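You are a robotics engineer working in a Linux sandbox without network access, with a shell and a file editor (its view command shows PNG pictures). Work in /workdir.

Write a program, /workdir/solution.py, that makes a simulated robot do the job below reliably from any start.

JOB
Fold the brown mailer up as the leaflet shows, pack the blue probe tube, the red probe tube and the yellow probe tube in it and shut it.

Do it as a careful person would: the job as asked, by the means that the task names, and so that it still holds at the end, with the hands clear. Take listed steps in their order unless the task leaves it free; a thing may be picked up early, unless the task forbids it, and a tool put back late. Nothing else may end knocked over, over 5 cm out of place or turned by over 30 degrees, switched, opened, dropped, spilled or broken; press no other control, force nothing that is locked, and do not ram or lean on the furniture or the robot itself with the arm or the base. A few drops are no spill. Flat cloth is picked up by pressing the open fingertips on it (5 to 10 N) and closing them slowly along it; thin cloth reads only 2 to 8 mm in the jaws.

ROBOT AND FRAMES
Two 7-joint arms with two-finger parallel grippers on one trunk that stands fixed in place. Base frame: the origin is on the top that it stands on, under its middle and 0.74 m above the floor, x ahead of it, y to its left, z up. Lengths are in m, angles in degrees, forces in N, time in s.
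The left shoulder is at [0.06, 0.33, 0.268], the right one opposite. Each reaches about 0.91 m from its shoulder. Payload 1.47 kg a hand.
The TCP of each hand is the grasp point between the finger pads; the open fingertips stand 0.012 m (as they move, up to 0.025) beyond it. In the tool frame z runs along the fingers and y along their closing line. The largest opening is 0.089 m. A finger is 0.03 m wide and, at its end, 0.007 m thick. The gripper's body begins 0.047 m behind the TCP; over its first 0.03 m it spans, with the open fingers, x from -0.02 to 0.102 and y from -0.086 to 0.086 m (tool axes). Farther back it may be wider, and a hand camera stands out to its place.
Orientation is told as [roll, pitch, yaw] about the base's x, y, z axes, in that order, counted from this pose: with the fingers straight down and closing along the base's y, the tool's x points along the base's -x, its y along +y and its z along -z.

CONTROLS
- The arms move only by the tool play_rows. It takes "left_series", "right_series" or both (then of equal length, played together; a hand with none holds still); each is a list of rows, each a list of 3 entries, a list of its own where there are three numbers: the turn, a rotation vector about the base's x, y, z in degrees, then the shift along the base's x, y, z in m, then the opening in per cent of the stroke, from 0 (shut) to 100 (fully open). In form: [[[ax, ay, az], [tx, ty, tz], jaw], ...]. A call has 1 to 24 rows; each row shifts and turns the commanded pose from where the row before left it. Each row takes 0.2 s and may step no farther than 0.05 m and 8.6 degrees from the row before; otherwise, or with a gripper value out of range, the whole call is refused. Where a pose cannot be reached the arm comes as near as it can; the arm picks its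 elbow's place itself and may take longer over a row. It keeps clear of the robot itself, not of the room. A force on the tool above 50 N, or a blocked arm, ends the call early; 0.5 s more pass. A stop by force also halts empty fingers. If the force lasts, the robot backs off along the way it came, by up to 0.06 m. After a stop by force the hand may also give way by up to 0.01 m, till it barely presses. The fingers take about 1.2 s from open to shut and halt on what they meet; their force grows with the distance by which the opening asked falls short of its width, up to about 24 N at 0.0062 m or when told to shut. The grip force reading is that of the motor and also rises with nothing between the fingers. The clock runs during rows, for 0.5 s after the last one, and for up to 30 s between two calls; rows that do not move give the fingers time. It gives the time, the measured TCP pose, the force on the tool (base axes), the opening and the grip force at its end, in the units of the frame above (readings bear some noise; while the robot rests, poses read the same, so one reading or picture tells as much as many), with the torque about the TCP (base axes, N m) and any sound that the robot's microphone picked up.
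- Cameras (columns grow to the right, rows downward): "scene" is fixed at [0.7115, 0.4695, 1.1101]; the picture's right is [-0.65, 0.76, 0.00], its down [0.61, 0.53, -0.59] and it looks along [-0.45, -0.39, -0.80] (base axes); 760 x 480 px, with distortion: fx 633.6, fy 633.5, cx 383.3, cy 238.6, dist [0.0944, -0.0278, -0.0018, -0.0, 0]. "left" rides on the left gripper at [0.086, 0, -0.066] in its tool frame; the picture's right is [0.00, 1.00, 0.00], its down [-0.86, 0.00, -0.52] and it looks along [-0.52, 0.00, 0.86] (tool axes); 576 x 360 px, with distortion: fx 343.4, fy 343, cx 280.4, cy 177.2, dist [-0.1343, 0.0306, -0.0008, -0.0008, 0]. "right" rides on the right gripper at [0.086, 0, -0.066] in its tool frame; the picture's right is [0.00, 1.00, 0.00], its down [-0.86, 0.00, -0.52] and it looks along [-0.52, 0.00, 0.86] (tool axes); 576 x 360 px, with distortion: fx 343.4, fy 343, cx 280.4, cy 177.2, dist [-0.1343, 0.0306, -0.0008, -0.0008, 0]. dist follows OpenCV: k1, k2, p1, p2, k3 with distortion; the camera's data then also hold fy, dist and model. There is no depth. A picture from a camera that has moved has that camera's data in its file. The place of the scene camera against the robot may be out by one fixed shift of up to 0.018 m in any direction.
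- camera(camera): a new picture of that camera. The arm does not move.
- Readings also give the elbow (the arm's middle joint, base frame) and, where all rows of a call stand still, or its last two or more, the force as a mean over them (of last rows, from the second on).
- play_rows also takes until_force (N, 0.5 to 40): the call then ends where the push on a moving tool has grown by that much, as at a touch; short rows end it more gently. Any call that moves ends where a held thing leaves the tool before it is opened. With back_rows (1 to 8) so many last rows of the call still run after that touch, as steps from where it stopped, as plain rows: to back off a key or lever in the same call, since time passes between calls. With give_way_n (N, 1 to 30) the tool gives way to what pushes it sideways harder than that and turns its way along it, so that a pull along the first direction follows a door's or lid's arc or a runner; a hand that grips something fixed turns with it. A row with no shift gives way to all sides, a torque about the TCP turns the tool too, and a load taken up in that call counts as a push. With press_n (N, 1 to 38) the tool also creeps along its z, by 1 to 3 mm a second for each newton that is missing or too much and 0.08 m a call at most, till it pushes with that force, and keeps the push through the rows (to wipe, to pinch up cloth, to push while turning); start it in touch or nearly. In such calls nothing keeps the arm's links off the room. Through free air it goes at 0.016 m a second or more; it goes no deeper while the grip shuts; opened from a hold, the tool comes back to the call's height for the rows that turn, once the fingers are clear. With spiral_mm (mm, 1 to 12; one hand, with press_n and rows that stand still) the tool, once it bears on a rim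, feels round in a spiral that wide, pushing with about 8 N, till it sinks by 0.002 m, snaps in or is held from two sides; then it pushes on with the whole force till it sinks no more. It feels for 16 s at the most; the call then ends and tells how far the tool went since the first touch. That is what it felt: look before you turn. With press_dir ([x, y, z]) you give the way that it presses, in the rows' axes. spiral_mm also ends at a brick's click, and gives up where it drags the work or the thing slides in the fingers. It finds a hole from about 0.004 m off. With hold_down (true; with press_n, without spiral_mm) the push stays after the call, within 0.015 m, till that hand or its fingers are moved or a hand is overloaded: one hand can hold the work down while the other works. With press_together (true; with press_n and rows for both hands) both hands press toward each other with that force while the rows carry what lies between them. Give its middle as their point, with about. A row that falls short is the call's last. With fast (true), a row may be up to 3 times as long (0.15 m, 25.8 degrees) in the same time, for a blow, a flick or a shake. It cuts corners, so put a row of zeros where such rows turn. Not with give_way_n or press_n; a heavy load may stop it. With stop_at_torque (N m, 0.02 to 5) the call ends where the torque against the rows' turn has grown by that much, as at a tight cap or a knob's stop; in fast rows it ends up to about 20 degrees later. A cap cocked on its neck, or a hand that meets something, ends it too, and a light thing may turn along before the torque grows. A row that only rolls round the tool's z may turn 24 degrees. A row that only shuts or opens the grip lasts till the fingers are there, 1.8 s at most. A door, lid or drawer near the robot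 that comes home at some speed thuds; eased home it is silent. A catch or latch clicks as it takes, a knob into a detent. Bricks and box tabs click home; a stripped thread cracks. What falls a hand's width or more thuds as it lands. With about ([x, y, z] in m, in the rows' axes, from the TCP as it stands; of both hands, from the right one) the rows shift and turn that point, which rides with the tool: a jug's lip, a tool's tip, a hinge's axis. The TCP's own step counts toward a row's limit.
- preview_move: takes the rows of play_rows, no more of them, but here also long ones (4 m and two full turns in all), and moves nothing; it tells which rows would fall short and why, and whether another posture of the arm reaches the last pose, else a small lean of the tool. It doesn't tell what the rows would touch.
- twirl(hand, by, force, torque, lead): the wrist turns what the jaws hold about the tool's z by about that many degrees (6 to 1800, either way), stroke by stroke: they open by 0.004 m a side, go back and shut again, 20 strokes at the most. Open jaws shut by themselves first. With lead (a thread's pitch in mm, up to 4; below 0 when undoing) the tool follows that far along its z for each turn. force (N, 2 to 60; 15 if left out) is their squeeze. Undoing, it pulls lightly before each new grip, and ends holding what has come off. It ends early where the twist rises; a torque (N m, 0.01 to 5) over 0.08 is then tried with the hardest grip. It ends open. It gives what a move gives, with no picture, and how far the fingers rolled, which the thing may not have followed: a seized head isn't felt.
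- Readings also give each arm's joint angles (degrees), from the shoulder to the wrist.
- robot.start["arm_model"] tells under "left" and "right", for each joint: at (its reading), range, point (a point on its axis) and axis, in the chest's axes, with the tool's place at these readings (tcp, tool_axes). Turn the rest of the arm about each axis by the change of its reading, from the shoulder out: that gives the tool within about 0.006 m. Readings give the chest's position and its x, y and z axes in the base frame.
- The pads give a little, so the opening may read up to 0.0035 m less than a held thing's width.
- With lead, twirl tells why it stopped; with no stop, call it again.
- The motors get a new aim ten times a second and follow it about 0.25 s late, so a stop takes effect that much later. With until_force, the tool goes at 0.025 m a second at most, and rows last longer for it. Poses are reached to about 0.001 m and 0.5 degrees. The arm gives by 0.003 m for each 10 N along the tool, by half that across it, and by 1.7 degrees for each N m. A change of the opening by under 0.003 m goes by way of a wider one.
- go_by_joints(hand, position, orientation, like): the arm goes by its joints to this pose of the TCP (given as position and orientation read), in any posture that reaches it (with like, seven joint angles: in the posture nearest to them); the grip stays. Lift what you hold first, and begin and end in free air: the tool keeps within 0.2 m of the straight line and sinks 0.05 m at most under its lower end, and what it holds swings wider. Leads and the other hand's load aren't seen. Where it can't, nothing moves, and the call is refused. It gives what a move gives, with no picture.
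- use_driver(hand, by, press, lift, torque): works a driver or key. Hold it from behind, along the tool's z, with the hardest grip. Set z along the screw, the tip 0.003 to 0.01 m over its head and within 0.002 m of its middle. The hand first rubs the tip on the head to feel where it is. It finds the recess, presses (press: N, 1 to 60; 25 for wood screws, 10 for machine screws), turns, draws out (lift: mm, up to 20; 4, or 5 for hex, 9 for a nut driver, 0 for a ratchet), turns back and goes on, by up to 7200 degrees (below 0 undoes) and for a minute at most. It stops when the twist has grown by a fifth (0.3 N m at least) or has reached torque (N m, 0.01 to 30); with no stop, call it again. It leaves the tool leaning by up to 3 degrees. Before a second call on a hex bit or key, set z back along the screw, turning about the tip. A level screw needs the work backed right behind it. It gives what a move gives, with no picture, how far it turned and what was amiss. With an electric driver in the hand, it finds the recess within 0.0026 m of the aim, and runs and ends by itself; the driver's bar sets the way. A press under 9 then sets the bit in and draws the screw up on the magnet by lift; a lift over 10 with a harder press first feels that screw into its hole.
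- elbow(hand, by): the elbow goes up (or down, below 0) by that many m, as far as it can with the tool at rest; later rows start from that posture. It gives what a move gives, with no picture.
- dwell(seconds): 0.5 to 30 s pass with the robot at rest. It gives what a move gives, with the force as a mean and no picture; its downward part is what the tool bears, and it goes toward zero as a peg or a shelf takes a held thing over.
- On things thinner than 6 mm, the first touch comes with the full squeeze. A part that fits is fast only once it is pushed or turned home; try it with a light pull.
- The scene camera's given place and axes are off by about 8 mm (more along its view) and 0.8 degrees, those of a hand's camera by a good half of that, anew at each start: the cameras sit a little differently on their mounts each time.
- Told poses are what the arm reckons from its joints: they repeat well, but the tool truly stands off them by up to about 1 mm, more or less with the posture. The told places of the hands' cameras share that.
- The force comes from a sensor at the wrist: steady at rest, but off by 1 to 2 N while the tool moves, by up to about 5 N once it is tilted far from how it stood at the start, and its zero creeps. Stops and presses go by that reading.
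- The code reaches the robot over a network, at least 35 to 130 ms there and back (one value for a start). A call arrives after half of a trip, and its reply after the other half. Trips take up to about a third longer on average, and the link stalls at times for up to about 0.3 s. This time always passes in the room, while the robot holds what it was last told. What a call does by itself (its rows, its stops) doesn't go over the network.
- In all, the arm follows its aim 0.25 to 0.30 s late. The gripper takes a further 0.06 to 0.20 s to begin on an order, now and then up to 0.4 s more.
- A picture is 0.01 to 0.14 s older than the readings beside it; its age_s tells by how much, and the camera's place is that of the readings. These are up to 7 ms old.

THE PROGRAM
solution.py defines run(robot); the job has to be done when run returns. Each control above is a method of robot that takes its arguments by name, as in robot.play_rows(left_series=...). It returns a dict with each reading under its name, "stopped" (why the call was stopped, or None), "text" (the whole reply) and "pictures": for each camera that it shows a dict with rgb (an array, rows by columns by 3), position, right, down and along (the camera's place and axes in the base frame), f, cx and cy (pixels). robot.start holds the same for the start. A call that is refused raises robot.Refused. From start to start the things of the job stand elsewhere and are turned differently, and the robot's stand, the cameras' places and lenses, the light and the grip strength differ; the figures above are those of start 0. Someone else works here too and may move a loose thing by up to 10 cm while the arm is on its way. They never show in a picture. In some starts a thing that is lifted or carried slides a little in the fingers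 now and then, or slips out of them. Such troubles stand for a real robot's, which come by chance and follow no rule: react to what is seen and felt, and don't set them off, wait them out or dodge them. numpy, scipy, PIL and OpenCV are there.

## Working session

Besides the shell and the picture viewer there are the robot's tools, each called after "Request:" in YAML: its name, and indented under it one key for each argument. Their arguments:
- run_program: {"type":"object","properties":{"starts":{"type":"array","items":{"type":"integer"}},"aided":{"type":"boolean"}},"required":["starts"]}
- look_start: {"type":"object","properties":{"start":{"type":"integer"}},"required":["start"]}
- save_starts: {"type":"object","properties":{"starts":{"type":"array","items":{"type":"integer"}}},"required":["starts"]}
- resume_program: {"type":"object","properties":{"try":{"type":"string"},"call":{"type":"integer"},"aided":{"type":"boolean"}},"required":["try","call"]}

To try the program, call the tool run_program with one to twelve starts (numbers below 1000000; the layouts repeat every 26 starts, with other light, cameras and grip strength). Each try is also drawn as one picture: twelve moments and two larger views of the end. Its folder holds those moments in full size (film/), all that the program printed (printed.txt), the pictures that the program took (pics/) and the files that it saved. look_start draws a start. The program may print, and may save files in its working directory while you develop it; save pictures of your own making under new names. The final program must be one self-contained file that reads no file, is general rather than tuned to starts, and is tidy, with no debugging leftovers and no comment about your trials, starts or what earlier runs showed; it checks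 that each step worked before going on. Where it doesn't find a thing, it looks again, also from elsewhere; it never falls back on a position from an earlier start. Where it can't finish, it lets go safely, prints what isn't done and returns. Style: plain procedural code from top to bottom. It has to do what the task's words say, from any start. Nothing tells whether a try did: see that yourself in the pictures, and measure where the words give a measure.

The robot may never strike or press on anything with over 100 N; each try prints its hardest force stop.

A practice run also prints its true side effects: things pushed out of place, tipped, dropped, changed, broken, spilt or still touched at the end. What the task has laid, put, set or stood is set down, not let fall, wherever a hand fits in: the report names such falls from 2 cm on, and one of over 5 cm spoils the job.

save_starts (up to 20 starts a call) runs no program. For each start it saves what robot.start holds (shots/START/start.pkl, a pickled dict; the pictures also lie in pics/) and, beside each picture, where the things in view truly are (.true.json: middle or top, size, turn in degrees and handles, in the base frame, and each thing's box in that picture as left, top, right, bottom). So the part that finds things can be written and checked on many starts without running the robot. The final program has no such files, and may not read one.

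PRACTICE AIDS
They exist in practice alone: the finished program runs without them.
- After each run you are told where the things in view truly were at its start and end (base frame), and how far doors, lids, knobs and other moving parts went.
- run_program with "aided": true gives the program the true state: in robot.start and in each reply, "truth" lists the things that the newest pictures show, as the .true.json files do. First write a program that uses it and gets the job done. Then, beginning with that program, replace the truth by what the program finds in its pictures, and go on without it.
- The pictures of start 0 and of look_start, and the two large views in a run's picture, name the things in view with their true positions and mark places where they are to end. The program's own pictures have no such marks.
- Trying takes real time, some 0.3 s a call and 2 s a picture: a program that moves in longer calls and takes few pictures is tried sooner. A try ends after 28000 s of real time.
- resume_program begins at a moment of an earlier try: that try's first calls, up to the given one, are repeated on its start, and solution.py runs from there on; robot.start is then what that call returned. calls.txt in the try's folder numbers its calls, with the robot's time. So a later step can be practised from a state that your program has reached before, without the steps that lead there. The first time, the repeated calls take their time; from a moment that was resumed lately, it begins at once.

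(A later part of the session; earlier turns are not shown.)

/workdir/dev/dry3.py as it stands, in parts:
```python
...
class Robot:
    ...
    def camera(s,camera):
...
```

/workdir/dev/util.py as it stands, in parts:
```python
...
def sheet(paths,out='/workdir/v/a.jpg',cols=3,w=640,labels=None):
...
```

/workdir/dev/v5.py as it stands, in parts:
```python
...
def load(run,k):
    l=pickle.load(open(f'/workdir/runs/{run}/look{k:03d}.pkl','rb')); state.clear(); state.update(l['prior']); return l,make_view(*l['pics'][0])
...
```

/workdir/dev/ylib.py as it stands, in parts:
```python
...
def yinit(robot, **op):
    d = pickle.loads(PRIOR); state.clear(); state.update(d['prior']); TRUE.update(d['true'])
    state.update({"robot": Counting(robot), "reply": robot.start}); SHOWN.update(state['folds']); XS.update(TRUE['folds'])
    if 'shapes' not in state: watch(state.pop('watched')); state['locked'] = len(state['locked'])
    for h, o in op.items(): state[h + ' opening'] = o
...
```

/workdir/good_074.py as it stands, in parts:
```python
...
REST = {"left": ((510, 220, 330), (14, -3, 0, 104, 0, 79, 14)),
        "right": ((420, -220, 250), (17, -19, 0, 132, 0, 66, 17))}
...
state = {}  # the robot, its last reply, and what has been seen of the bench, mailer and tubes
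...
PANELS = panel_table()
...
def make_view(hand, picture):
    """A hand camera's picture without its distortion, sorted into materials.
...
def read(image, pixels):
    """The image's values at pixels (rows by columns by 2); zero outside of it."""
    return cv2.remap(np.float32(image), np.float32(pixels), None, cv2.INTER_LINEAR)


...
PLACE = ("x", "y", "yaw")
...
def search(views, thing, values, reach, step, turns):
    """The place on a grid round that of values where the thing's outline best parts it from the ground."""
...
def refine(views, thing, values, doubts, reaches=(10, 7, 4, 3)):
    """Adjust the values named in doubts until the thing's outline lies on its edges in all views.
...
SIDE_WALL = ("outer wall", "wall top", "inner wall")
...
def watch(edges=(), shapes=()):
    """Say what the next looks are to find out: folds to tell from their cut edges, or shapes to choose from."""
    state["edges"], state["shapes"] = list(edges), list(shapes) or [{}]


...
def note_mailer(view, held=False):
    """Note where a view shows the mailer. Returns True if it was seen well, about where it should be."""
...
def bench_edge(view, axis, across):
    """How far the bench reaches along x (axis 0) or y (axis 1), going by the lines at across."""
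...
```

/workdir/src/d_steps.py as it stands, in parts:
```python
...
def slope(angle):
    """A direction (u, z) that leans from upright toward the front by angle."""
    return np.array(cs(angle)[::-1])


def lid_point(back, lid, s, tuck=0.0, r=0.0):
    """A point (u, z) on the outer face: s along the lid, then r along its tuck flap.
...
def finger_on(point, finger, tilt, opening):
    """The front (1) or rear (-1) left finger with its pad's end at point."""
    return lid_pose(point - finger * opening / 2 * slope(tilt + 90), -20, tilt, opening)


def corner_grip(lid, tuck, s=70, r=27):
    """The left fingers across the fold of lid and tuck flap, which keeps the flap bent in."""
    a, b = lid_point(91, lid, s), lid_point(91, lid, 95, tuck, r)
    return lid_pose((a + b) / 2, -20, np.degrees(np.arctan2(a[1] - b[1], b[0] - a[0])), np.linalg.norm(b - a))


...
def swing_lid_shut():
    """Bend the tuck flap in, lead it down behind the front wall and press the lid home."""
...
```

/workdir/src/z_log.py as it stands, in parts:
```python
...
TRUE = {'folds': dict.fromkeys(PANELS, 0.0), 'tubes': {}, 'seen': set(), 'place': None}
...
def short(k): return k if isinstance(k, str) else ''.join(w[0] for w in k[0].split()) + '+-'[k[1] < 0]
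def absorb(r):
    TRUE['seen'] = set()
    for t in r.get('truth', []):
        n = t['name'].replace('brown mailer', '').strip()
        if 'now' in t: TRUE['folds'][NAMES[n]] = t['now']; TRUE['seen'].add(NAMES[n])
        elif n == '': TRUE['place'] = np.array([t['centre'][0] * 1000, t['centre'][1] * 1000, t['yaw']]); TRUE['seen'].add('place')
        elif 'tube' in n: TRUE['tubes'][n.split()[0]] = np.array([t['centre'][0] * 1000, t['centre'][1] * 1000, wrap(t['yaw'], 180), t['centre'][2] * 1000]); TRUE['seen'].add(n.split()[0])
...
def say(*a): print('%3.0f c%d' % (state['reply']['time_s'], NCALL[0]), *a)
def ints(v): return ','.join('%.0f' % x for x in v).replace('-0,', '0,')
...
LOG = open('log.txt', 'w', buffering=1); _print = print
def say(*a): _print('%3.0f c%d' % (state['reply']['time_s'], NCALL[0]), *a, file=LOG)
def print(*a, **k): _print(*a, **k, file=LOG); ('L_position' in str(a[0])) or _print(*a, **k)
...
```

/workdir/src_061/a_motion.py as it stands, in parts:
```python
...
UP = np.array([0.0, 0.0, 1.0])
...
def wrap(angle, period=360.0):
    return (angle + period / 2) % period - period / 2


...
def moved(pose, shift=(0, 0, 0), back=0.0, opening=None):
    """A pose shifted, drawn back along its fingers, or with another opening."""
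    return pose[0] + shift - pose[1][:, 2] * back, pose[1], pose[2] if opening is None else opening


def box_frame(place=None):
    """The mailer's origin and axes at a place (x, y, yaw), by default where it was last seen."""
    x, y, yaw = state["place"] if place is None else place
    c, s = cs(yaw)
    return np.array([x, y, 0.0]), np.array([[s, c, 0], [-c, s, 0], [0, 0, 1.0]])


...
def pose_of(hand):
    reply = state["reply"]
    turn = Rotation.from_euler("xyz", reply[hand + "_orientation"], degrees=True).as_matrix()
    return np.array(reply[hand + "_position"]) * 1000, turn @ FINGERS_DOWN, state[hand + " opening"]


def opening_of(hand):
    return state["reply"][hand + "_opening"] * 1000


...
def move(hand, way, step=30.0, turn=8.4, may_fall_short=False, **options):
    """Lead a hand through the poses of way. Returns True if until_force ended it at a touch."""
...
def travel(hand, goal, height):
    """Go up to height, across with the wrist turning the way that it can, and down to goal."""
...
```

```bash
cd /workdir; cat runs/075_start169/log.txt | tail -32; cat > dev/recon.py <<'E'
import sys, pickle, glob
sys.path.insert(0,'dev'); from util import load
exec(open('good_074.py').read())
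def V(run,n):
    f=glob.glob(f'runs/{run}/pics/{n:03d}_*.png')[0]; return make_view(f.split('_')[-1][:-4], load(f))
def calib(run):
    state.update({"clicks": 0, "locked": 0, "tubes": {}, "mounts": {}, "folds": dict.fromkeys(PANELS, 0.0), "casts": {}, "attempt":0}); watch()
    ns=sorted(int(f.split('/')[-1][:3]) for f in glob.glob(f'runs/{run}/pics/*.png') if not f.split('/')[-1].startswith('000'))
    vs=[V(run,n) for n in ns[:8]]; left,right=vs[:3],vs[3:]
    values = {**state["folds"], "x": 240, "y": 190, "yaw": 90}
    values = search([left[0], left[2], right[3]], "mailer", values, 190, 12, np.arange(-180, 180, 6.0))
    values = search(left + right, "mailer", values, 10, 5, np.arange(-4, 5, 2.0))
    mounts = {(hand, k): doubt for hand in REST for k, doubt in enumerate((3, 3, 7, 0.5, 0.5, 0.5))}
    values, share = refine(left + right, "mailer", values, {"x": 20, "y": 20, "yaw": 10, **mounts}, (20, 14, 10, 7, 4, 3, 3))
    state["mounts"] = {key: values[key] for key in mounts}
    state["bench front"] = bench_edge(right[4], 0, np.arange(-220, -60, 4.0))
    state["bench left"] = bench_edge(left[2], 1, np.arange(50, 290, 4.0))
    print(share,[round(values[k],1) for k in PLACE],np.round(list(state['mounts'].values()),2),state['bench front'])
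def show(t): print(t,np.round(state['place'],1),{(k if isinstance(k,str) else k[0]+str(k[1])):round(float(v),1) for k,v in state['folds'].items() if k[0] not in SIDE_WALL and 'ear' not in k[0]})
E
cat > dev/r169.py <<'E'
exec(open('dev/recon.py').read())
run='074_start169'; calib(run)
d=pickle.load(open('runs/075_start169/step8.pkl','rb'))['state']
print(np.round(list(d['mounts'].values()),2))
state['folds']=d['folds']; state['place']=d['place']; state['locked']=2; show('075')
for n in (306,318): print(note_mailer(V(run,n))); show(n)
state['place']=np.array([285,45,90.]); print(note_mailer(V(run,333))); show(333)
watch(['tuck']); print(note_mailer(V(run,335),True)); show(335)
state['folds']['tuck']=52; print(note_mailer(V(run,345),True)); show(345)
pickle.dump({'prior':dict(state),'true':{}},open('dev/p169.pkl','wb'))
E
python3 dev/r169.py
```

```text
 31 c20 213,134,61 bench 350.0 468.0
 53 c29 L9 274,134,62 moved -35,0,2
 77 c40 L11 273,136,63 front=81/80
131 c62 L13 258,166,-89 back=82/82
189 c85 L15 256,157,1 front=73/74 back=76/76 fe+=87/91 be+=84
213 c94 L16 256,159,2 front=80/80 back=83/82
231 c100 thick 9.2
235 c102 thick 9.2
246 c107 heard: click 31 seat_tab
295 c131 L18 234,126,206 front=89/90 be+=90/89
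329 c144 L19 234,130,206 fe-=78 be-=75
349 c151 thick 9.6
353 c153 thick 9.6
363 c158 heard: click 31 seat_tab
404 c177 L21 236,131,206 fe-=90 be-=90 w-=90/92
460 c200 L23 256,140,2 w+=87
468 c204 L24 255,140,2 w-=94/92
491 c218 in b(16,1)/(15,-2)
503 c224 in b(-2,1)/(0,-2)
516 c230 in b(-19,0)/(-19,-2)
550 c252 in b(-19,1)/(-21,-2) r(15,0)
562 c258 in b(-34,-1)/(-36,-3) r(-16,-1)/(-18,-1)
599 c280 in b(-36,-1) r(-18,-1) y(16,-1)
630 c296 L37 287,46,90 sh0.64
650 c304 L38 286,46,90 sh0.68 tuck=60/58
688 c323 L39 289,47,90 back=90/91 lid=91/91 tuck=90/88
709 c333 L40 288,62,93 moved -1,15,2 wt+=84/94
done
0.944967414916727 [np.float64(213.6), np.float64(133.7), np.float64(61.0)] [-0.9  -1.29  1.25 -0.   -0.14 -0.09 -0.38 -0.66 -7.93 -0.16  0.04  0.17] 350.0
[-0.77 -0.9   1.09  0.04 -0.16 -0.1  -0.33 -0.73 -7.93 -0.19  0.03  0.19]
075 [255.1 139.8   2.4] {'floor': 0.0, 'front': 88.7, 'back': 83.1, 'lid': -0.3, 'tuck': -1.7, 'wing1': 87.6, 'wing-1': 96.3}
True
306 [244.9 138.8   2.5] {'floor': 0.0, 'front': 88.9, 'back': 83.1, 'lid': -0.3, 'tuck': -1.7, 'wing1': 87.6, 'wing-1': 96.3}
True
318 [246.  138.9   2.7] {'floor': 0.0, 'front': 89.0, 'back': 83.1, 'lid': -0.6, 'tuck': -1.9, 'wing1': 87.7, 'wing-1': 95.8}
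True
333 [288.7  46.2  90.6] {'floor': 0.0, 'front': 89.1, 'back': 83.8, 'lid': -0.6, 'tuck': -1.9, 'wing1': 87.6, 'wing-1': 93.2}
True
335 [288.5  46.5  90.5] {'floor': 0.0, 'front': 90.4, 'back': 82.2, 'lid': -0.3, 'tuck': 0.3, 'wing1': 87.7, 'wing-1': 93.9}
True
345 [288.5  46.9  90.7] {'floor': 0.0, 'front': 90.4, 'back': 85.5, 'lid': 0.5, 'tuck': 57.0, 'wing1': 87.7, 'wing-1': 95.3}
```

```bash
cd /workdir; cat > z.sh <<'E'
#!/bin/bash
# z.sh experiment pkl
cd /workdir; cat src/a_motion.py src/b_model.py src/c_vision.py src/d_steps.py src/z_log.py dev/ylib.py dev/$1.py > solution.py
python3 -c "
open('solution.py','a').write('\nPRIOR = %r\n'%open('$2','rb').read())"
python3 -m py_compile solution.py
E
chmod +x z.sh; cat > dev/z1.py <<'E'
def xl(tag=''):
    for c in ('scene', 'left', 'right'): absorb(state['robot'].camera(camera=c))
    f = TRUE['folds']; o, M = box_frame(); e = TRUE['place'] - state['place']; e[2] = wrap(e[2])
    tip = (-49, 1.5) + 59 * slope(f['back'] - 90) + 95 * slope(f['back'] - 90 + f['lid']) + 53 * slope(f['back'] - 90 + f['lid'] + f['tuck'])
    say(tag, *[f"{short(k)}={f[k]:.1f}" + '?' * (k not in TRUE['seen']) for k in ('front', 'back', 'lid', 'tuck', ('wing', 1), ('wing', -1))], 'tip', ints(tip),
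        'F', ints(np.array(state['reply']['left_contact_force']) @ M), 'o %.1f' % opening_of('left'), 'tcp', ints((pose_of('left')[0] - o) @ M), '|', *np.round(np.r_[(np.r_[e[:2], 0] @ M)[:2], e[2]], 1))
def tracel():
    global call
    inner = call
    def call(control, **a):
        r = inner(control, **a)
        if control == 'play_rows': xl(r['stopped'] and 'STOP' or '')
        return r
def tubes():
    o, M = box_frame(TRUE['place'])
    say(*[c + ' ' + ints((np.r_[t[:2], 0] - o) @ M) for c, t in TRUE['tubes'].items()])
def run(robot):
    yinit(robot, left=62, right=62); xl('start'); tubes(); tracel()
    watch(shapes=[{"lid": lid} for lid in (91, 68, 52, 36, 18, 0)])
    try: swing_lid_shut()
    except Trouble as t: print(t)
    print(open('log.txt').read()) if 0 else None
E
./z.sh z1 dev/p169.pkl
```

```text
(no output)
```

Request:
resume_program:
  try: "074_start169"
  call: 300
  aided: true

```text
start 169: the program ran to its end; ended at 668 s after 52 calls; force stops 0; side effects: mailer left side is still touched; mailer left roll is still touched; picture: runs/076_start169/film.png
truly, at the start (base frame, m): brown mailer middle [0.213, 0.135, 0.002], turned 61.0 degrees; blue probe tube middle [0.176, -0.109, 0.009], turned -178.0 degrees; brown mailer inside top [0.209, 0.137, 0.003], turned 61.0 degrees; red probe tube middle [0.184, -0.163, 0.009], turned -177.0 degrees; yellow probe tube middle [0.188, -0.251, 0.009], turned 178.0 degrees; brown mailer right front ear middle [0.347, 0.217, 0.002], turned to -0.0 degrees (shut 90.0, open 0.0); brown mailer front wall middle [0.281, 0.097, 0.002], turned to 0.0 degrees (shut 90.0, open 0.0); brown mailer right outer wall middle [0.285, 0.265, 0.002], turned to -0.0 degrees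 (shut 90.0, open 0.0); brown mailer right wall top middle [0.301, 0.294, 0.002], turned to -0.0 degrees (shut 90.0, open 0.0); brown mailer right inner wall middle [0.317, 0.322, 0.002], turned to 0.0 degrees (shut 90.0, open 0.0); brown mailer left front ear middle [0.213, -0.023, 0.002], turned to -0.0 degrees (shut 90.0, open 0.0); brown mailer right back ear middle [0.212, 0.292, 0.002], turned to 0.0 degrees (shut 90.0, open 0.0); brown mailer back wall middle [0.144, 0.173, 0.002], turned to -0.0 degrees (shut 90.0, open 0.0); brown mailer left outer wall middle [0.14, 0.005, 0.002], turned to -0.0 degrees (shut 90.0, open 0.0); brown mailer left wall top middle [0.124, -0.024, 0.002], turned to -0.0 degrees (shut 90.0, open 0.0); brown mailer left inner wall middle [0.109, -0.052, 0.002], turned to 0.0 degrees (shut 90.0, open 0.0)
truly, at the end (base frame, m): brown mailer left wall top middle [0.291, -0.068, 0.061], turned to 87.5 degrees (shut 90.0, open 0.0); brown mailer left outer wall middle [0.291, -0.072, 0.031], turned to 90.4 degrees (shut 90.0, open 0.0); brown mailer left inner wall middle [0.291, -0.065, 0.032], turned to 91.8 degrees (shut 90.0, open 0.0); brown mailer left front ear middle [0.32, -0.069, 0.03], turned to 90.0 degrees (shut 90.0, open 0.0); brown mailer lid middle [0.29, 0.047, 0.058], turned to 91.5 degrees (shut 90.0, open 0.0); brown mailer front wall middle [0.339, 0.047, 0.031], turned to 89.0 degrees (shut 90.0, open 0.0); brown mailer tuck flap middle [0.336, 0.047, 0.03], turned to 88.1 degrees (shut 90.0, open 0.0); brown mailer back wall middle [0.242, 0.046, 0.031], turned to 91.3 degrees (shut 90.0, open 0.0)
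truly, parts that move: brown mailer right front ear turns from 90 (shut) to 0 (open) degrees: -0 at the start, -9.7 to 158.1 on the way, 89.4 at the end; brown mailer front wall turns from 90 (shut) to 0 (open) degrees: 0 at the start, 0 to 139.5 on the way, 89 at the end; brown mailer right outer wall turns from 90 (shut) to 0 (open) degrees: -0 at the start, -0.2 to 90.4 on the way, 89.6 at the end; brown mailer right wall top turns from 90 (shut) to 0 (open) degrees: -0 at the start, -0 to 83.7 on the way, 82.1 at the end; brown mailer right inner wall turns from 90 (shut) to 0 (open) degrees: 0 at the start, 0 to 110.2 on the way, 97.1 at the end; brown mailer left front ear turns from 90 (shut) to 0 (open) degrees: -0 at the start, -9.7 to 137 on the way, 90 at the end; brown mailer right back ear turns from 90 (shut) to 0 (open) degrees: 0 at the start, -13 to 151.2 on the way, 89.4 at the end; brown mailer back wall turns from 90 (shut) to 0 (open) degrees: -0 at the start, -0 to 142.2 on the way, 91.3 at the end
```

```bash
cd /workdir; cat runs/076_start169/log.txt
```

```text
638 c3 start front=89.6 back=85.1 lid=1.2 tuck=56.1 w+=85.7 w-=91.2 tip -18,187 F 0,-1,-0 o 62.4 tcp 11,105,289 | -0.5 0.1 0.3
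638 c3 blue -36,1,0 red -18,0,0 yellow 16,0,0
640 c7  front=89.6 back=85.1 lid=1.2 tuck=56.1 w+=85.7 w-=91.2 tip -18,187 F 0,0,-0 o 65.2 tcp -56,-21,237 | -0.5 0.1 0.3
641 c11  front=89.6 back=85.1 lid=2.4 tuck=60.4 w+=85.7 w-=91.2 tip -13,183 F 0,-1,1 o 65.2 tcp -56,-19,207 | -0.5 0.1 0.3
644 c15  front=89.6 back=91.3 lid=16.7 tuck=105.5 w+=85.7 w-=91.2 tip 26,122 F -1,2,8 o 31.2 tcp -14,-21,158 | -0.5 0.1 0.3
646 c19  front=89.6 back=91.3? lid=32.8 tuck=109.2 w+=86.5 w-=91.2 tip 37,97 F 2,-3,8 o 31.2 tcp 9,-21,143 | -0.5 0.1 0.3
648 c23  front=89.6 back=91.3? lid=48.9 tuck=129.8 w+=86.5? w-=91.1 tip 25,68 F 2,-1,6 o 27.2 tcp 26,-19,125 | -0.5 0.1 0.3
650 c27  front=89.6 back=91.3? lid=59.3 tuck=120.9 w+=86.5? w-=91.1 tip 34,54 F 2,0,4 o 28.4 tcp 37,-18,107 | -0.5 0.1 0.3
652 c31  front=89.6 back=91.1 lid=64.8 tuck=112.9 w+=86.5? w-=91.1 tip 40,46 F 5,3,7 o 32.0 tcp 36,-20,103 | -0.5 0.1 0.3
654 c35  front=89.6 back=89.3 lid=72.7 tuck=109.1 w+=86.5? w-=91.1 tip 40,37 F 6,1,7 o 35.6 tcp 32,-20,96 | -0.5 0.1 0.3
656 c39  front=89.5 back=91.3 lid=75.6 tuck=101.2 w+=86.5? w-=91.1 tip 47,29 F -2,-1,2 o 61.2 tcp 31,-21,96 | -0.5 0.1 0.3
658 c43  front=89.1 back=91.3 lid=89.6 tuck=90.0 w+=86.5? w-=91.1 tip 46,6 F -1,-1,3 o 61.2 tcp 50,-20,84 | -0.5 0.1 0.3
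660 c47  front=89.1 back=91.3 lid=91.5 tuck=88.0 w+=86.5? w-=91.1? tip 46,3 F -6,4,14 o 62.8 tcp 49,-20,80 | -0.5 0.1 0.3
668 c52  front=89.0 back=91.3 lid=91.5 tuck=88.1 w+=86.5? w-=91.1? tip 46,3 F 0,-1,-0 o 60.4 tcp 49,-20,88 | -0.5 0.1 0.3
```

```bash
cd /workdir; ls -ld --time-style=full-iso runs/075* runs/076*; sed -e '/^def run/,$d' dev/z1.py > dev/zl.py; cat dev/zl.py > dev/z2.py; cat >> dev/z2.py <<'E'
def run(robot):
    yinit(robot, left=62, right=62); xl('start'); _print(robot.start['text'][:700], file=LOG)
E
./z.sh z2 dev/p169.pkl
```

```text
drwxr-xr-x 4 agent agent 4096 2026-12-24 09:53:59.912918812 +0000 runs/075_start169
drwxr-xr-x 4 agent agent 4096 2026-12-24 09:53:59.892918811 +0000 runs/075_start172
drwxr-xr-x 4 agent agent 4096 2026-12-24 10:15:53.840974232 +0000 runs/076_start169
```

Request:
resume_program:
  try: "074_start169"
  call: 306
  aided: true

```text
start 169: the program ran to its end; ended at 650 s after 3 calls; force stops 0; side effects: mailer lid is still touched; mailer flap is still touched; mailer left side is still touched; mailer left roll is still touched; picture: runs/077_start169/film.png
truly, at the start (base frame, m): brown mailer middle [0.213, 0.135, 0.002], turned 61.0 degrees; blue probe tube middle [0.176, -0.109, 0.009], turned -178.0 degrees; brown mailer inside top [0.209, 0.137, 0.003], turned 61.0 degrees; red probe tube middle [0.184, -0.163, 0.009], turned -177.0 degrees; yellow probe tube middle [0.188, -0.251, 0.009], turned 178.0 degrees; brown mailer right front ear middle [0.347, 0.217, 0.002], turned to -0.0 degrees (shut 90.0, open 0.0); brown mailer front wall middle [0.281, 0.097, 0.002], turned to 0.0 degrees (shut 90.0, open 0.0); brown mailer right outer wall middle [0.285, 0.265,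 0.002], turned to -0.0 degrees (shut 90.0, open 0.0); brown mailer right wall top middle [0.301, 0.294, 0.002], turned to -0.0 degrees (shut 90.0, open 0.0); brown mailer right inner wall middle [0.317, 0.322, 0.002], turned to 0.0 degrees (shut 90.0, open 0.0); brown mailer left front ear middle [0.213, -0.023, 0.002], turned to -0.0 degrees (shut 90.0, open 0.0); brown mailer right back ear middle [0.212, 0.292, 0.002], turned to 0.0 degrees (shut 90.0, open 0.0); brown mailer back wall middle [0.144, 0.173, 0.002], turned to -0.0 degrees (shut 90.0, open 0.0); brown mailer left outer wall middle [0.14, 0.005, 0.002], turned to -0.0 degrees (shut 90.0, open 0.0); brown mailer left wall top middle [0.124, -0.024, 0.002], turned to -0.0 degrees (shut 90.0, open 0.0); brown mailer left inner wall middle [0.109, -0.052, 0.002], turned to 0.0 degrees (shut 90.0, open 0.0)
truly, at the end (base frame, m): brown mailer middle [0.288, 0.047, 0.002], turned 91.0 degrees; yellow probe tube middle [0.304, 0.047, 0.012], turned -89.0 degrees; brown mailer left wall top middle [0.29, -0.069, 0.061], turned to 87.5 degrees (shut 90.0, open 0.0); brown mailer left lid wing middle [0.294, -0.061, 0.066], turned to 91.1 degrees (shut 90.0, open 0.0); brown mailer tuck flap middle [0.324, 0.047, 0.082], turned to 115.6 degrees (shut 90.0, open 0.0); brown mailer left outer wall middle [0.29, -0.072, 0.031], turned to 90.4 degrees (shut 90.0, open 0.0); brown mailer lid middle [0.282, 0.047, 0.084], turned to 58.7 degrees (shut 90.0, open 0.0); brown mailer front wall middle [0.337, 0.048, 0.031], turned to 89.6 degrees (shut 90.0, open 0.0)
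truly, parts that move: brown mailer right front ear turns from 90 (shut) to 0 (open) degrees: -0 at the start, -0 to 89.4 on the way, 89.4 at the end; brown mailer front wall turns from 90 (shut) to 0 (open) degrees: 0 at the start, 0 to 89.6 on the way, 89.6 at the end; brown mailer right outer wall turns from 90 (shut) to 0 (open) degrees: -0 at the start, -0 to -0 on the way, -0 at the end; brown mailer right wall top turns from 90 (shut) to 0 (open) degrees: -0 at the start, -0 to -0 on the way, -0 at the end; brown mailer right inner wall turns from 90 (shut) to 0 (open) degrees: 0 at the start, 0 to 97.1 on the way, 97.1 at the end; brown mailer left front ear turns from 90 (shut) to 0 (open) degrees: -0 at the start, -0 to 90 on the way, 90 at the end; brown mailer right back ear turns from 90 (shut) to 0 (open) degrees: 0 at the start, 0 to 89.4 on the way, 89.4 at the end; brown mailer back wall turns from 90 (shut) to 0 (open) degrees: -0 at the start, -0 to 91.3 on the way, 91.3 at the end
```

```bash
cd /workdir; cat runs/077_start169/log.txt
```

```text
649 c3 start front=89.6 back=91.3? lid=58.7 tuck=115.6 w+=88.2? w-=91.1 tip 39,55 F 1,-2,2 o 28.4 tcp 39,-18,109 | -0.5 0.1 0.3
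time_s: 649.4
left_position: [0.3279, 0.0291, 0.1087]
left_orientation: [-35.6, -0.2, -89.1]
left_contact_force: [1.3, -1.5, 2.2]
left_ft_torque: [0.08, -0.02, -0.03]
left_opening: 0.0284
left_gripper_force: 2.5
left_joint angles: [12.2, 20.3, 26.4, 115.8, 13.9, 74.4, 123.1]
left_elbow: [0.1969, 0.2761, 0.527]
right_position: [0.2936, -0.0883, 0.0773]
right_orientation: [-0.1, -16.2, 90.2]
right_contact_force: [-4.4, -1.8, 26.2]
right_still pressing with: 26
right_ft_torque: [0.38, 0.55, 0.19]
right_opening: 0.064
right_gripper_force: 10.2
right_joint angles: [42.2, -13.6, 1.9, 163.1, 33.2, 22.3, 103.9]
right_elbow: [0.0461, -0.3411, 0.5648]
left joints allow a turn about the tool's z of: [3
```

Request:
resume_program:
  try: "074_start169"
  call: 308
  aided: true

```text
start 169: the program ran to its end; ended at 652 s after 3 calls; force stops 0; side effects: mailer lid is still touched; mailer flap is still touched; mailer left side is still touched; mailer left roll is still touched; picture: runs/078_start169/film.png
truly, at the start (base frame, m): brown mailer middle [0.213, 0.135, 0.002], turned 61.0 degrees; blue probe tube middle [0.176, -0.109, 0.009], turned -178.0 degrees; brown mailer inside top [0.209, 0.137, 0.003], turned 61.0 degrees; red probe tube middle [0.184, -0.163, 0.009], turned -177.0 degrees; yellow probe tube middle [0.188, -0.251, 0.009], turned 178.0 degrees; brown mailer right front ear middle [0.347, 0.217, 0.002], turned to -0.0 degrees (shut 90.0, open 0.0); brown mailer front wall middle [0.281, 0.097, 0.002], turned to 0.0 degrees (shut 90.0, open 0.0); brown mailer right outer wall middle [0.285, 0.265, 0.002], turned to -0.0 degrees (shut 90.0, open 0.0); brown mailer right wall top middle [0.301, 0.294, 0.002], turned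 to -0.0 degrees (shut 90.0, open 0.0); brown mailer right inner wall middle [0.317, 0.322, 0.002], turned to 0.0 degrees (shut 90.0, open 0.0); brown mailer left front ear middle [0.213, -0.023, 0.002], turned to -0.0 degrees (shut 90.0, open 0.0); brown mailer right back ear middle [0.212, 0.292, 0.002], turned to 0.0 degrees (shut 90.0, open 0.0); brown mailer back wall middle [0.144, 0.173, 0.002], turned to -0.0 degrees (shut 90.0, open 0.0); brown mailer left outer wall middle [0.14, 0.005, 0.002], turned to -0.0 degrees (shut 90.0, open 0.0); brown mailer left wall top middle [0.124, -0.024, 0.002], turned to -0.0 degrees (shut 90.0, open 0.0); brown mailer left inner wall middle [0.109, -0.052, 0.002], turned to 0.0 degrees (shut 90.0, open 0.0)
truly, at the end (base frame, m): brown mailer middle [0.289, 0.047, 0.002], turned 91.0 degrees; yellow probe tube middle [0.305, 0.047, 0.012], turned -89.0 degrees; brown mailer left wall top middle [0.29, -0.068, 0.061], turned to 87.5 degrees (shut 90.0, open 0.0); brown mailer left lid wing middle [0.294, -0.061, 0.066], turned to 91.1 degrees (shut 90.0, open 0.0); brown mailer tuck flap middle [0.324, 0.047, 0.083], turned to 117.8 degrees (shut 90.0, open 0.0); brown mailer left outer wall middle [0.29, -0.072, 0.031], turned to 90.4 degrees (shut 90.0, open 0.0); brown mailer lid middle [0.282, 0.047, 0.085], turned to 57.9 degrees (shut 90.0, open 0.0); brown mailer front wall middle [0.338, 0.048, 0.031], turned to 89.6 degrees (shut 90.0, open 0.0)
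truly, parts that move: brown mailer right front ear turns from 90 (shut) to 0 (open) degrees: -0 at the start, -0 to -0 on the way, -0 at the end; brown mailer front wall turns from 90 (shut) to 0 (open) degrees: 0 at the start, 0 to 89.6 on the way, 89.6 at the end; brown mailer right outer wall turns from 90 (shut) to 0 (open) degrees: -0 at the start, -0 to 89.6 on the way, 89.6 at the end; brown mailer right wall top turns from 90 (shut) to 0 (open) degrees: -0 at the start, -0 to -0 on the way, -0 at the end; brown mailer right inner wall turns from 90 (shut) to 0 (open) degrees: 0 at the start, 0 to 0 on the way, 0 at the end; brown mailer left front ear turns from 90 (shut) to 0 (open) degrees: -0 at the start, -0 to -0 on the way, -0 at the end; brown mailer right back ear turns from 90 (shut) to 0 (open) degrees: 0 at the start, 0 to 0 on the way, 0 at the end; brown mailer back wall turns from 90 (shut) to 0 (open) degrees: -0 at the start, -0 to -0 on the way, -0 at the end
```

Request:
resume_program:
  try: "074_start169"
  call: 309
  aided: true

```text
start 169: the program ran to its end; ended at 654 s after 3 calls; force stops 0; side effects: mailer lid is still touched; mailer flap is still touched; mailer left side is still touched; mailer left roll is still touched; picture: runs/079_start169/film.png
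truly, at the start (base frame, m): brown mailer middle [0.213, 0.135, 0.002], turned 61.0 degrees; blue probe tube middle [0.176, -0.109, 0.009], turned -178.0 degrees; brown mailer inside top [0.209, 0.137, 0.003], turned 61.0 degrees; red probe tube middle [0.184, -0.163, 0.009], turned -177.0 degrees; yellow probe tube middle [0.188, -0.251, 0.009], turned 178.0 degrees; brown mailer right front ear middle [0.347, 0.217, 0.002], turned to -0.0 degrees (shut 90.0, open 0.0); brown mailer front wall middle [0.281, 0.097, 0.002], turned to 0.0 degrees (shut 90.0, open 0.0); brown mailer right outer wall middle [0.285, 0.265, 0.002], turned to -0.0 degrees (shut 90.0, open 0.0); brown mailer right wall top middle [0.301, 0.294, 0.002], turned to -0.0 degrees (shut 90.0, open 0.0); brown mailer right inner wall middle [0.317, 0.322, 0.002], turned to 0.0 degrees (shut 90.0, open 0.0); brown mailer left front ear middle [0.213, -0.023, 0.002], turned to -0.0 degrees (shut 90.0, open 0.0); brown mailer right back ear middle [0.212, 0.292, 0.002], turned to 0.0 degrees (shut 90.0, open 0.0); brown mailer back wall middle [0.144, 0.173, 0.002], turned to -0.0 degrees (shut 90.0, open 0.0); brown mailer left outer wall middle [0.14, 0.005, 0.002], turned to -0.0 degrees (shut 90.0, open 0.0); brown mailer left wall top middle [0.124, -0.024, 0.002], turned to -0.0 degrees (shut 90.0, open 0.0); brown mailer left inner wall middle [0.109, -0.052, 0.002], turned to 0.0 degrees (shut 90.0, open 0.0)
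truly, at the end (base frame, m): brown mailer middle [0.289, 0.047, 0.002], turned 91.0 degrees; red probe tube middle [0.271, 0.047, 0.012], turned -90.0 degrees; brown mailer left wall top middle [0.29, -0.068, 0.061], turned to 87.5 degrees (shut 90.0, open 0.0); brown mailer left lid wing middle [0.294, -0.061, 0.068], turned to 91.1 degrees (shut 90.0, open 0.0); brown mailer tuck flap middle [0.33, 0.047, 0.086], turned to 103.1 degrees (shut 90.0, open 0.0); brown mailer left outer wall middle [0.29, -0.072, 0.031], turned to 90.4 degrees (shut 90.0, open 0.0); brown mailer lid middle [0.281, 0.047, 0.086], turned to 56.6 degrees (shut 90.0, open 0.0); brown mailer front wall middle [0.338, 0.048, 0.031], turned to 90.3 degrees (shut 90.0, open 0.0); brown mailer back wall middle [0.241, 0.046, 0.031], turned to 91.3 degrees (shut 90.0, open 0.0)
truly, parts that move: brown mailer right front ear turns from 90 (shut) to 0 (open) degrees: -0 at the start, -0 to -0 on the way, -0 at the end; brown mailer front wall turns from 90 (shut) to 0 (open) degrees: 0 at the start, 0 to 90.3 on the way, 90.3 at the end; brown mailer right outer wall turns from 90 (shut) to 0 (open) degrees: -0 at the start, -0 to 89.6 on the way, 89.6 at the end; brown mailer right wall top turns from 90 (shut) to 0 (open) degrees: -0 at the start, -0 to -0 on the way, -0 at the end; brown mailer right inner wall turns from 90 (shut) to 0 (open) degrees: 0 at the start, 0 to 0 on the way, 0 at the end; brown mailer left front ear turns from 90 (shut) to 0 (open) degrees: -0 at the start, -0 to -0 on the way, -0 at the end; brown mailer right back ear turns from 90 (shut) to 0 (open) degrees: 0 at the start, 0 to 0 on the way, 0 at the end; brown mailer back wall turns from 90 (shut) to 0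 (open) degrees: -0 at the start, -0 to 91.3 on the way, 91.3 at the end
```

Request:
resume_program:
  try: "074_start169"
  call: 310
  aided: true

```text
start 169: the program ran to its end; ended at 656 s after 3 calls; force stops 1, the hardest at 52 N; side effects: mailer lid is still touched; mailer flap is still touched; mailer left roll is still touched; picture: runs/080_start169/film.png
truly, at the start (base frame, m): brown mailer middle [0.213, 0.135, 0.002], turned 61.0 degrees; blue probe tube middle [0.176, -0.109, 0.009], turned -178.0 degrees; brown mailer inside top [0.209, 0.137, 0.003], turned 61.0 degrees; red probe tube middle [0.184, -0.163, 0.009], turned -177.0 degrees; yellow probe tube middle [0.188, -0.251, 0.009], turned 178.0 degrees; brown mailer right front ear middle [0.347, 0.217, 0.002], turned to -0.0 degrees (shut 90.0, open 0.0); brown mailer front wall middle [0.281, 0.097, 0.002], turned to 0.0 degrees (shut 90.0, open 0.0); brown mailer right outer wall middle [0.285, 0.265, 0.002], turned to -0.0 degrees (shut 90.0, open 0.0); brown mailer right wall top middle [0.301, 0.294, 0.002], turned to -0.0 degrees (shut 90.0, open 0.0); brown mailer right inner wall middle [0.317, 0.322, 0.002], turned to 0.0 degrees (shut 90.0, open 0.0); brown mailer left front ear middle [0.213, -0.023, 0.002], turned to -0.0 degrees (shut 90.0, open 0.0); brown mailer right back ear middle [0.212, 0.292, 0.002], turned to 0.0 degrees (shut 90.0, open 0.0); brown mailer back wall middle [0.144, 0.173, 0.002], turned to -0.0 degrees (shut 90.0, open 0.0); brown mailer left outer wall middle [0.14, 0.005, 0.002], turned to -0.0 degrees (shut 90.0, open 0.0); brown mailer left wall top middle [0.124, -0.024, 0.002], turned to -0.0 degrees (shut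 90.0, open 0.0); brown mailer left inner wall middle [0.109, -0.052, 0.002], turned to 0.0 degrees (shut 90.0, open 0.0)
truly, at the end (base frame, m): brown mailer middle [0.292, 0.047, 0.002], turned 90.0 degrees; red probe tube middle [0.274, 0.047, 0.012], turned -91.0 degrees; yellow probe tube middle [0.308, 0.046, 0.012], turned -90.0 degrees; brown mailer left wall top middle [0.293, -0.069, 0.061], turned to 87.5 degrees (shut 90.0, open 0.0); brown mailer left lid wing middle [0.297, -0.061, 0.065], turned to 91.1 degrees (shut 90.0, open 0.0); brown mailer tuck flap middle [0.334, 0.047, 0.081], turned to 103.7 degrees (shut 90.0, open 0.0); brown mailer left outer wall middle [0.293, -0.072, 0.031], turned to 90.4 degrees (shut 90.0, open 0.0); brown mailer lid middle [0.286, 0.047, 0.083], turned to 59.8 degrees (shut 90.0, open 0.0); brown mailer left front ear middle [0.323, -0.069, 0.031], turned to 89.9 degrees (shut 90.0, open 0.0); brown mailer front wall middle [0.343, 0.047, 0.031], turned to 85.3 degrees (shut 90.0, open 0.0); brown mailer back wall middle [0.244, 0.046, 0.031], turned to 91.3 degrees (shut 90.0, open 0.0)
truly, parts that move: brown mailer right front ear turns from 90 (shut) to 0 (open) degrees: -0 at the start, -0 to -0 on the way, -0 at the end; brown mailer front wall turns from 90 (shut) to 0 (open) degrees: 0 at the start, 0 to 90.3 on the way, 85.3 at the end; brown mailer right outer wall turns from 90 (shut) to 0 (open) degrees: -0 at the start, -0 to 89.6 on the way, 89.6 at the end; brown mailer right wall top turns from 90 (shut) to 0 (open) degrees: -0 at the start, -0 to -0 on the way, -0 at the end; brown mailer right inner wall turns from 90 (shut) to 0 (open) degrees: 0 at the start, 0 to 0 on the way, 0 at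 the end; brown mailer left front ear turns from 90 (shut) to 0 (open) degrees: -0 at the start, -0 to 89.9 on the way, 89.9 at the end; brown mailer right back ear turns from 90 (shut) to 0 (open) degrees: 0 at the start, 0 to 0 on the way, 0 at the end; brown mailer back wall turns from 90 (shut) to 0 (open) degrees: -0 at the start, -0 to 91.3 on the way, 91.3 at the end
```

```bash
cd /workdir; for r in 078 079 080; do head -8 runs/${r}_start169/log.txt; done; python3 -c "
import sys; sys.path.insert(0,'dev')
from util import *
fs=[]
for r in ('077','078','079','080'):
    g=sorted(glob.glob(f'runs/{r}_start169/pics/*_left.png'))[-1]; fs.append(g)
for r in ('077','078','079','080'):
    g=sorted(glob.glob(f'runs/{r}_start169/pics/*_scene.png'))[-1]; fs.append(np.array(Image.open(g).convert('RGB').crop((260,170,520,333))))
sheet(fs,cols=4,w=480)"
```

```text
652 c3 start front=89.6 back=0.0? lid=57.9 tuck=117.8 w+=0.0? w-=91.1 tip -106,86 F -1,0,1 o 28.8 tcp 39,-20,109 | 0.5 0.1 0.3
time_s: 652.2
left_position: [0.3273, 0.0276, 0.1089]
left_orientation: [-35.7, -0.1, -89.2]
left_contact_force: [-1.1, 0.3, 1.3]
left_ft_torque: [0.07, 0.06, -0.03]
left_opening: 0.0288
left_gripper_force: 4.5
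654 c3 start front=90.3 back=91.3 lid=56.6 tuck=103.1 w+=0.0? w-=91.1 tip 50,61 F -1,5,21 o 39.2 tcp 37,-20,110 | 0.5 0.1 0.3
time_s: 653.8
left_position: [0.3252, 0.0273, 0.1095]
left_orientation: [-25.2, -0.2, -89.3]
left_contact_force: [-1.0, 5.0, 20.9]
left_ft_torque: [0.13, 0.46, -0.01]
left_opening: 0.0392
left_gripper_force: 22.1
655 c3 start front=85.3 back=91.3 lid=59.8 tuck=103.7 w+=0.0? w-=91.1 tip 49,55 F 0,-1,3 o 32.8 tcp 38,-21,111 | 3.5 0.0 -0.7
time_s: 655.4
left_position: [0.3269, 0.0268, 0.1113]
left_orientation: [-19.8, -0.2, -89.5]
left_contact_force: [0.2, -0.5, 3.4]
left_ft_torque: [0.12, 0.14, -0.09]
left_opening: 0.0328
left_gripper_force: 4.6
```

View /workdir/v/a.jpg

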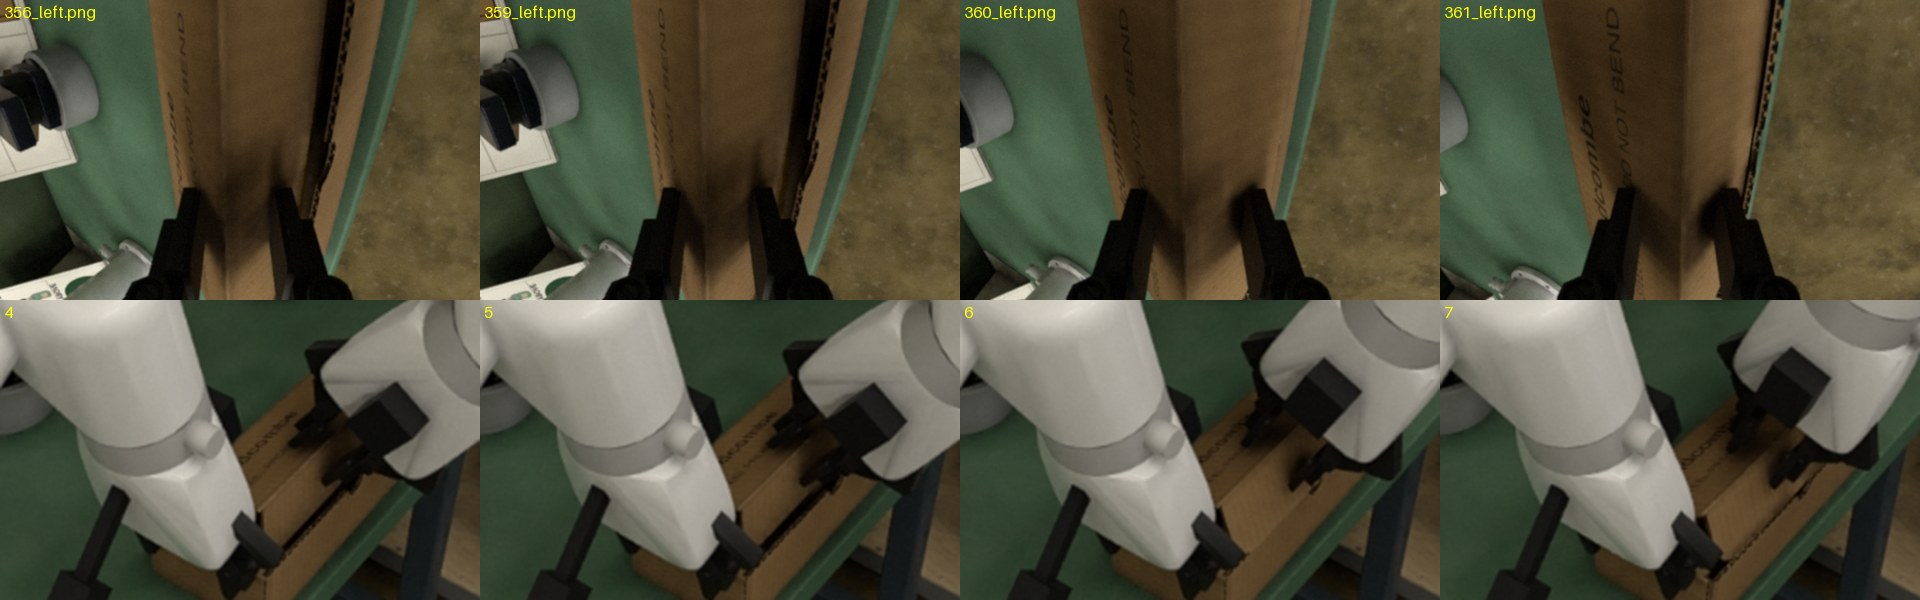

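```bash
cd /workdir; cat > dev/zl.py <<'E'
def xl(tag='', cams=('scene', 'left', 'right')):
    for c in cams: absorb(state['robot'].camera(camera=c))
    f = TRUE['folds']; o, M = box_frame(); e = TRUE['place'] - state['place']; e[2] = wrap(e[2]); b = f['back'] or 91
    tip = (-49, 1.5) + 59 * slope(b - 90) + 95 * slope(b - 90 + f['lid']) + 53 * slope(b - 90 + f['lid'] + f['tuck'])
    say(tag, *[f"{short(k)[0]}{f[k]:.0f}" + '?' * (k not in TRUE['seen']) for k in ('front', 'back', 'lid', 'tuck')], 'tip', ints(tip),
        'F', ints(np.array(state['reply']['left_contact_force']) @ M), 'o %.1f/%.1f' % (opening_of('left'), state['left opening']), gf(), '|', ints(np.r_[(np.r_[e[:2], 0] @ M)[:2], e[2]]))
CAMS = [('left',)]
def tracel():
    global call
    inner = call
    def call(control, **a):
        r = inner(control, **a)
        m = re.search(r"stopped in row (\d+)[^\n]*", r['text'])
        if control == 'play_rows' and TRACE: xl(m.group(0)[11:70] if m else '', CAMS[0])
        return r
E
cat dev/zl.py > dev/z3.py; cat >> dev/z3.py <<'E'
def cg(lid, tuck, s, r, opening=29): return moved(corner_grip(lid, tuck, s, r), opening=opening)
def on_flap(lid, tuck, tilt=14, opening=65, r=32): return finger_on(lid_point(86, lid, 95, tuck, r), 1, tilt, opening)
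def run(robot):
    yinit(robot, left=62, right=62); xl('start'); tracel()
    first = on_flap(2, min(40, state["folds"]["tuck"] - 12))
    travel("left", moved(first, UP * 30), 250)
    move("left", [first])
    bend = [on_flap(5, 62), on_flap(9, 80), on_flap(15, 105), on_flap(15, 116, 5, 55, 29)]
    TRACE.append(1)
    move("left", bend + [cg(20, 118, 70, 27)], step=10)
    G = [(34, 118, 70, 27), (48, 121, 68, 27), (54, 124, 66, 27), (60, 124, 66, 27), (64, 124, 65, 26), (68, 124, 64, 24)]
    for g in G: move("left", [cg(*g)], step=6)
    move("left", [corner_grip(73, 121, 58, 21)], step=6)
E
./z.sh z3 dev/p169.pkl
```

```text
(no output)
```

Request:
resume_program:
  try: "074_start169"
  call: 300
  aided: true

```text
start 169: the program ran to its end; ended at 655 s after 23 calls; force stops 0; side effects: mailer lid is still touched; mailer flap is still touched; mailer left side is still touched; mailer left roll is still touched; picture: runs/081_start169/film.png
truly, at the start (base frame, m): brown mailer middle [0.213, 0.135, 0.002], turned 61.0 degrees; blue probe tube middle [0.176, -0.109, 0.009], turned -178.0 degrees; brown mailer inside top [0.209, 0.137, 0.003], turned 61.0 degrees; red probe tube middle [0.184, -0.163, 0.009], turned -177.0 degrees; yellow probe tube middle [0.188, -0.251, 0.009], turned 178.0 degrees; brown mailer right front ear middle [0.347, 0.217, 0.002], turned to -0.0 degrees (shut 90.0, open 0.0); brown mailer front wall middle [0.281, 0.097, 0.002], turned to 0.0 degrees (shut 90.0, open 0.0); brown mailer right outer wall middle [0.285, 0.265, 0.002], turned to -0.0 degrees (shut 90.0, open 0.0); brown mailer right wall top middle [0.301, 0.294, 0.002], turned to -0.0 degrees (shut 90.0, open 0.0); brown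 mailer right inner wall middle [0.317, 0.322, 0.002], turned to 0.0 degrees (shut 90.0, open 0.0); brown mailer left front ear middle [0.213, -0.023, 0.002], turned to -0.0 degrees (shut 90.0, open 0.0); brown mailer right back ear middle [0.212, 0.292, 0.002], turned to 0.0 degrees (shut 90.0, open 0.0); brown mailer back wall middle [0.144, 0.173, 0.002], turned to -0.0 degrees (shut 90.0, open 0.0); brown mailer left outer wall middle [0.14, 0.005, 0.002], turned to -0.0 degrees (shut 90.0, open 0.0); brown mailer left wall top middle [0.124, -0.024, 0.002], turned to -0.0 degrees (shut 90.0, open 0.0); brown mailer left inner wall middle [0.109, -0.052, 0.002], turned to 0.0 degrees (shut 90.0, open 0.0)
truly, at the end (base frame, m): brown mailer middle [0.288, 0.047, 0.002], turned 91.0 degrees; brown mailer left wall top middle [0.29, -0.069, 0.061], turned to 87.5 degrees (shut 90.0, open 0.0); brown mailer left lid wing middle [0.292, -0.061, 0.054], turned to 91.1 degrees (shut 90.0, open 0.0); brown mailer tuck flap middle [0.326, 0.047, 0.062], turned to 112.1 degrees (shut 90.0, open 0.0); brown mailer lid middle [0.284, 0.047, 0.074], turned to 74.1 degrees (shut 90.0, open 0.0); brown mailer left outer wall middle [0.29, -0.072, 0.031], turned to 90.4 degrees (shut 90.0, open 0.0); brown mailer left inner wall middle [0.29, -0.065, 0.032], turned to 91.8 degrees (shut 90.0, open 0.0); brown mailer left front ear middle [0.318, -0.069, 0.03], turned to 90.0 degrees (shut 90.0, open 0.0); brown mailer front wall middle [0.337, 0.048, 0.031], turned to 89.6 degrees (shut 90.0, open 0.0); brown mailer back wall middle [0.239, 0.046, 0.031], turned to 89.2 degrees (shut 90.0, open 0.0)
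truly, parts that move: brown mailer right front ear turns from 90 (shut) to 0 (open) degrees: -0 at the start, -0 to -0 on the way, -0 at the end; brown mailer front wall turns from 90 (shut) to 0 (open) degrees: 0 at the start, 0 to 89.6 on the way, 89.6 at the end; brown mailer right outer wall turns from 90 (shut) to 0 (open) degrees: -0 at the start, -0 to -0 on the way, -0 at the end; brown mailer right wall top turns from 90 (shut) to 0 (open) degrees: -0 at the start, -0 to 82.2 on the way, 81.8 at the end; brown mailer right inner wall turns from 90 (shut) to 0 (open) degrees: 0 at the start, 0 to 97.1 on the way, 97.1 at the end; brown mailer left front ear turns from 90 (shut) to 0 (open) degrees: -0 at the start, -0 to 90 on the way, 90 at the end; brown mailer right back ear turns from 90 (shut) to 0 (open) degrees: 0 at the start, 0 to 0 on the way, 0 at the end; brown mailer back wall turns from 90 (shut) to 0 (open) degrees: -0 at the start, -0 to 91.3 on the way, 89.2 at the end
```

```bash
cd /workdir; cat runs/081_start169/log.txt
```

```text
638 c3 start f90 b85 l1 t56 tip -18,187 F 0,-1,-0 o 62.4/62.0 g0.0 | 0,0,0
644 c7  f90 b91 l17 t109 tip 24,119 F -1,0,7 o 30.8/65.0 g6.3 | 0,0,0
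646 c9  f90 b91 l33 t109 tip 37,97 F 1,-3,7 o 30.4/29.0 g5.4 | 0,0,0
648 c11  f90 b91 l46 t114 tip 40,74 F 5,-5,8 o 30.0/29.0 g4.5 | 0,0,0
649 c13 row 2 (left hand): the held thing left the tool; the comman f90 b91 l51 t115 tip 39,67 F 0,2,3 o 34.0/29.0 g7.0 | 0,0,0
650 c15  f90 b91 l52 t117 tip 37,66 F 1,2,4 o 30.8/29.0 g4.8 | 0,0,0
652 c17  f90 b91 l57 t118 tip 37,57 F 3,3,5 o 30.4/29.0 g4.4 | 0,0,0
652 c19  f90 b91 l61 t116 tip 38,52 F 4,5,6 o 30.8/29.0 g5.5 | 0,0,0
653 c21  f90 b91 l65 t116 tip 37,46 F 6,4,7 o 30.8/29.0 g5.7 | 0,0,0
655 c23  f90 b89 l74 t112 tip 36,35 F 5,0,4 o 35.2/29.0 g2.9 | 0,0,0
```

```bash
cd /workdir; cat dev/zl.py > dev/z3.py; cat >> dev/z3.py <<'E'
def cg(lid, tuck, s, r, opening=29): return moved(corner_grip(lid, tuck, s, r), opening=opening)
def on_flap(lid, tuck, tilt=14, opening=65, r=32): return finger_on(lid_point(86, lid, 95, tuck, r), 1, tilt, opening)
def run(robot):
    yinit(robot, left=62, right=62); xl('start'); tracel()
    first = on_flap(2, min(40, state["folds"]["tuck"] - 12))
    travel("left", moved(first, UP * 30), 250)
    move("left", [first])
    bend = [on_flap(5, 62), on_flap(9, 80), on_flap(15, 105), on_flap(15, 116, 5, 55, 29)]
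    TRACE.append(1)
    move("left", bend, step=10)
    G = [(20, 118, 70, 27)] * 3 + [(34, 118, 70, 27), (48, 121, 68, 27), (60, 124, 66, 27), (68, 124, 64, 24)]
    move("left", [cg(*g) for g in G], step=6)
    say('still')
    for k in range(3): move("left", [cg(*G[-1])])
    for k in range(3):
        say('back')
        move("left", [cg(*g) for g in G[-2:2:-1]], step=6)
        say('forth')
        move("left", [cg(*g) for g in G[4:]], step=6)
E
./z.sh z3 dev/p169.pkl
```

```text
(no output)
```

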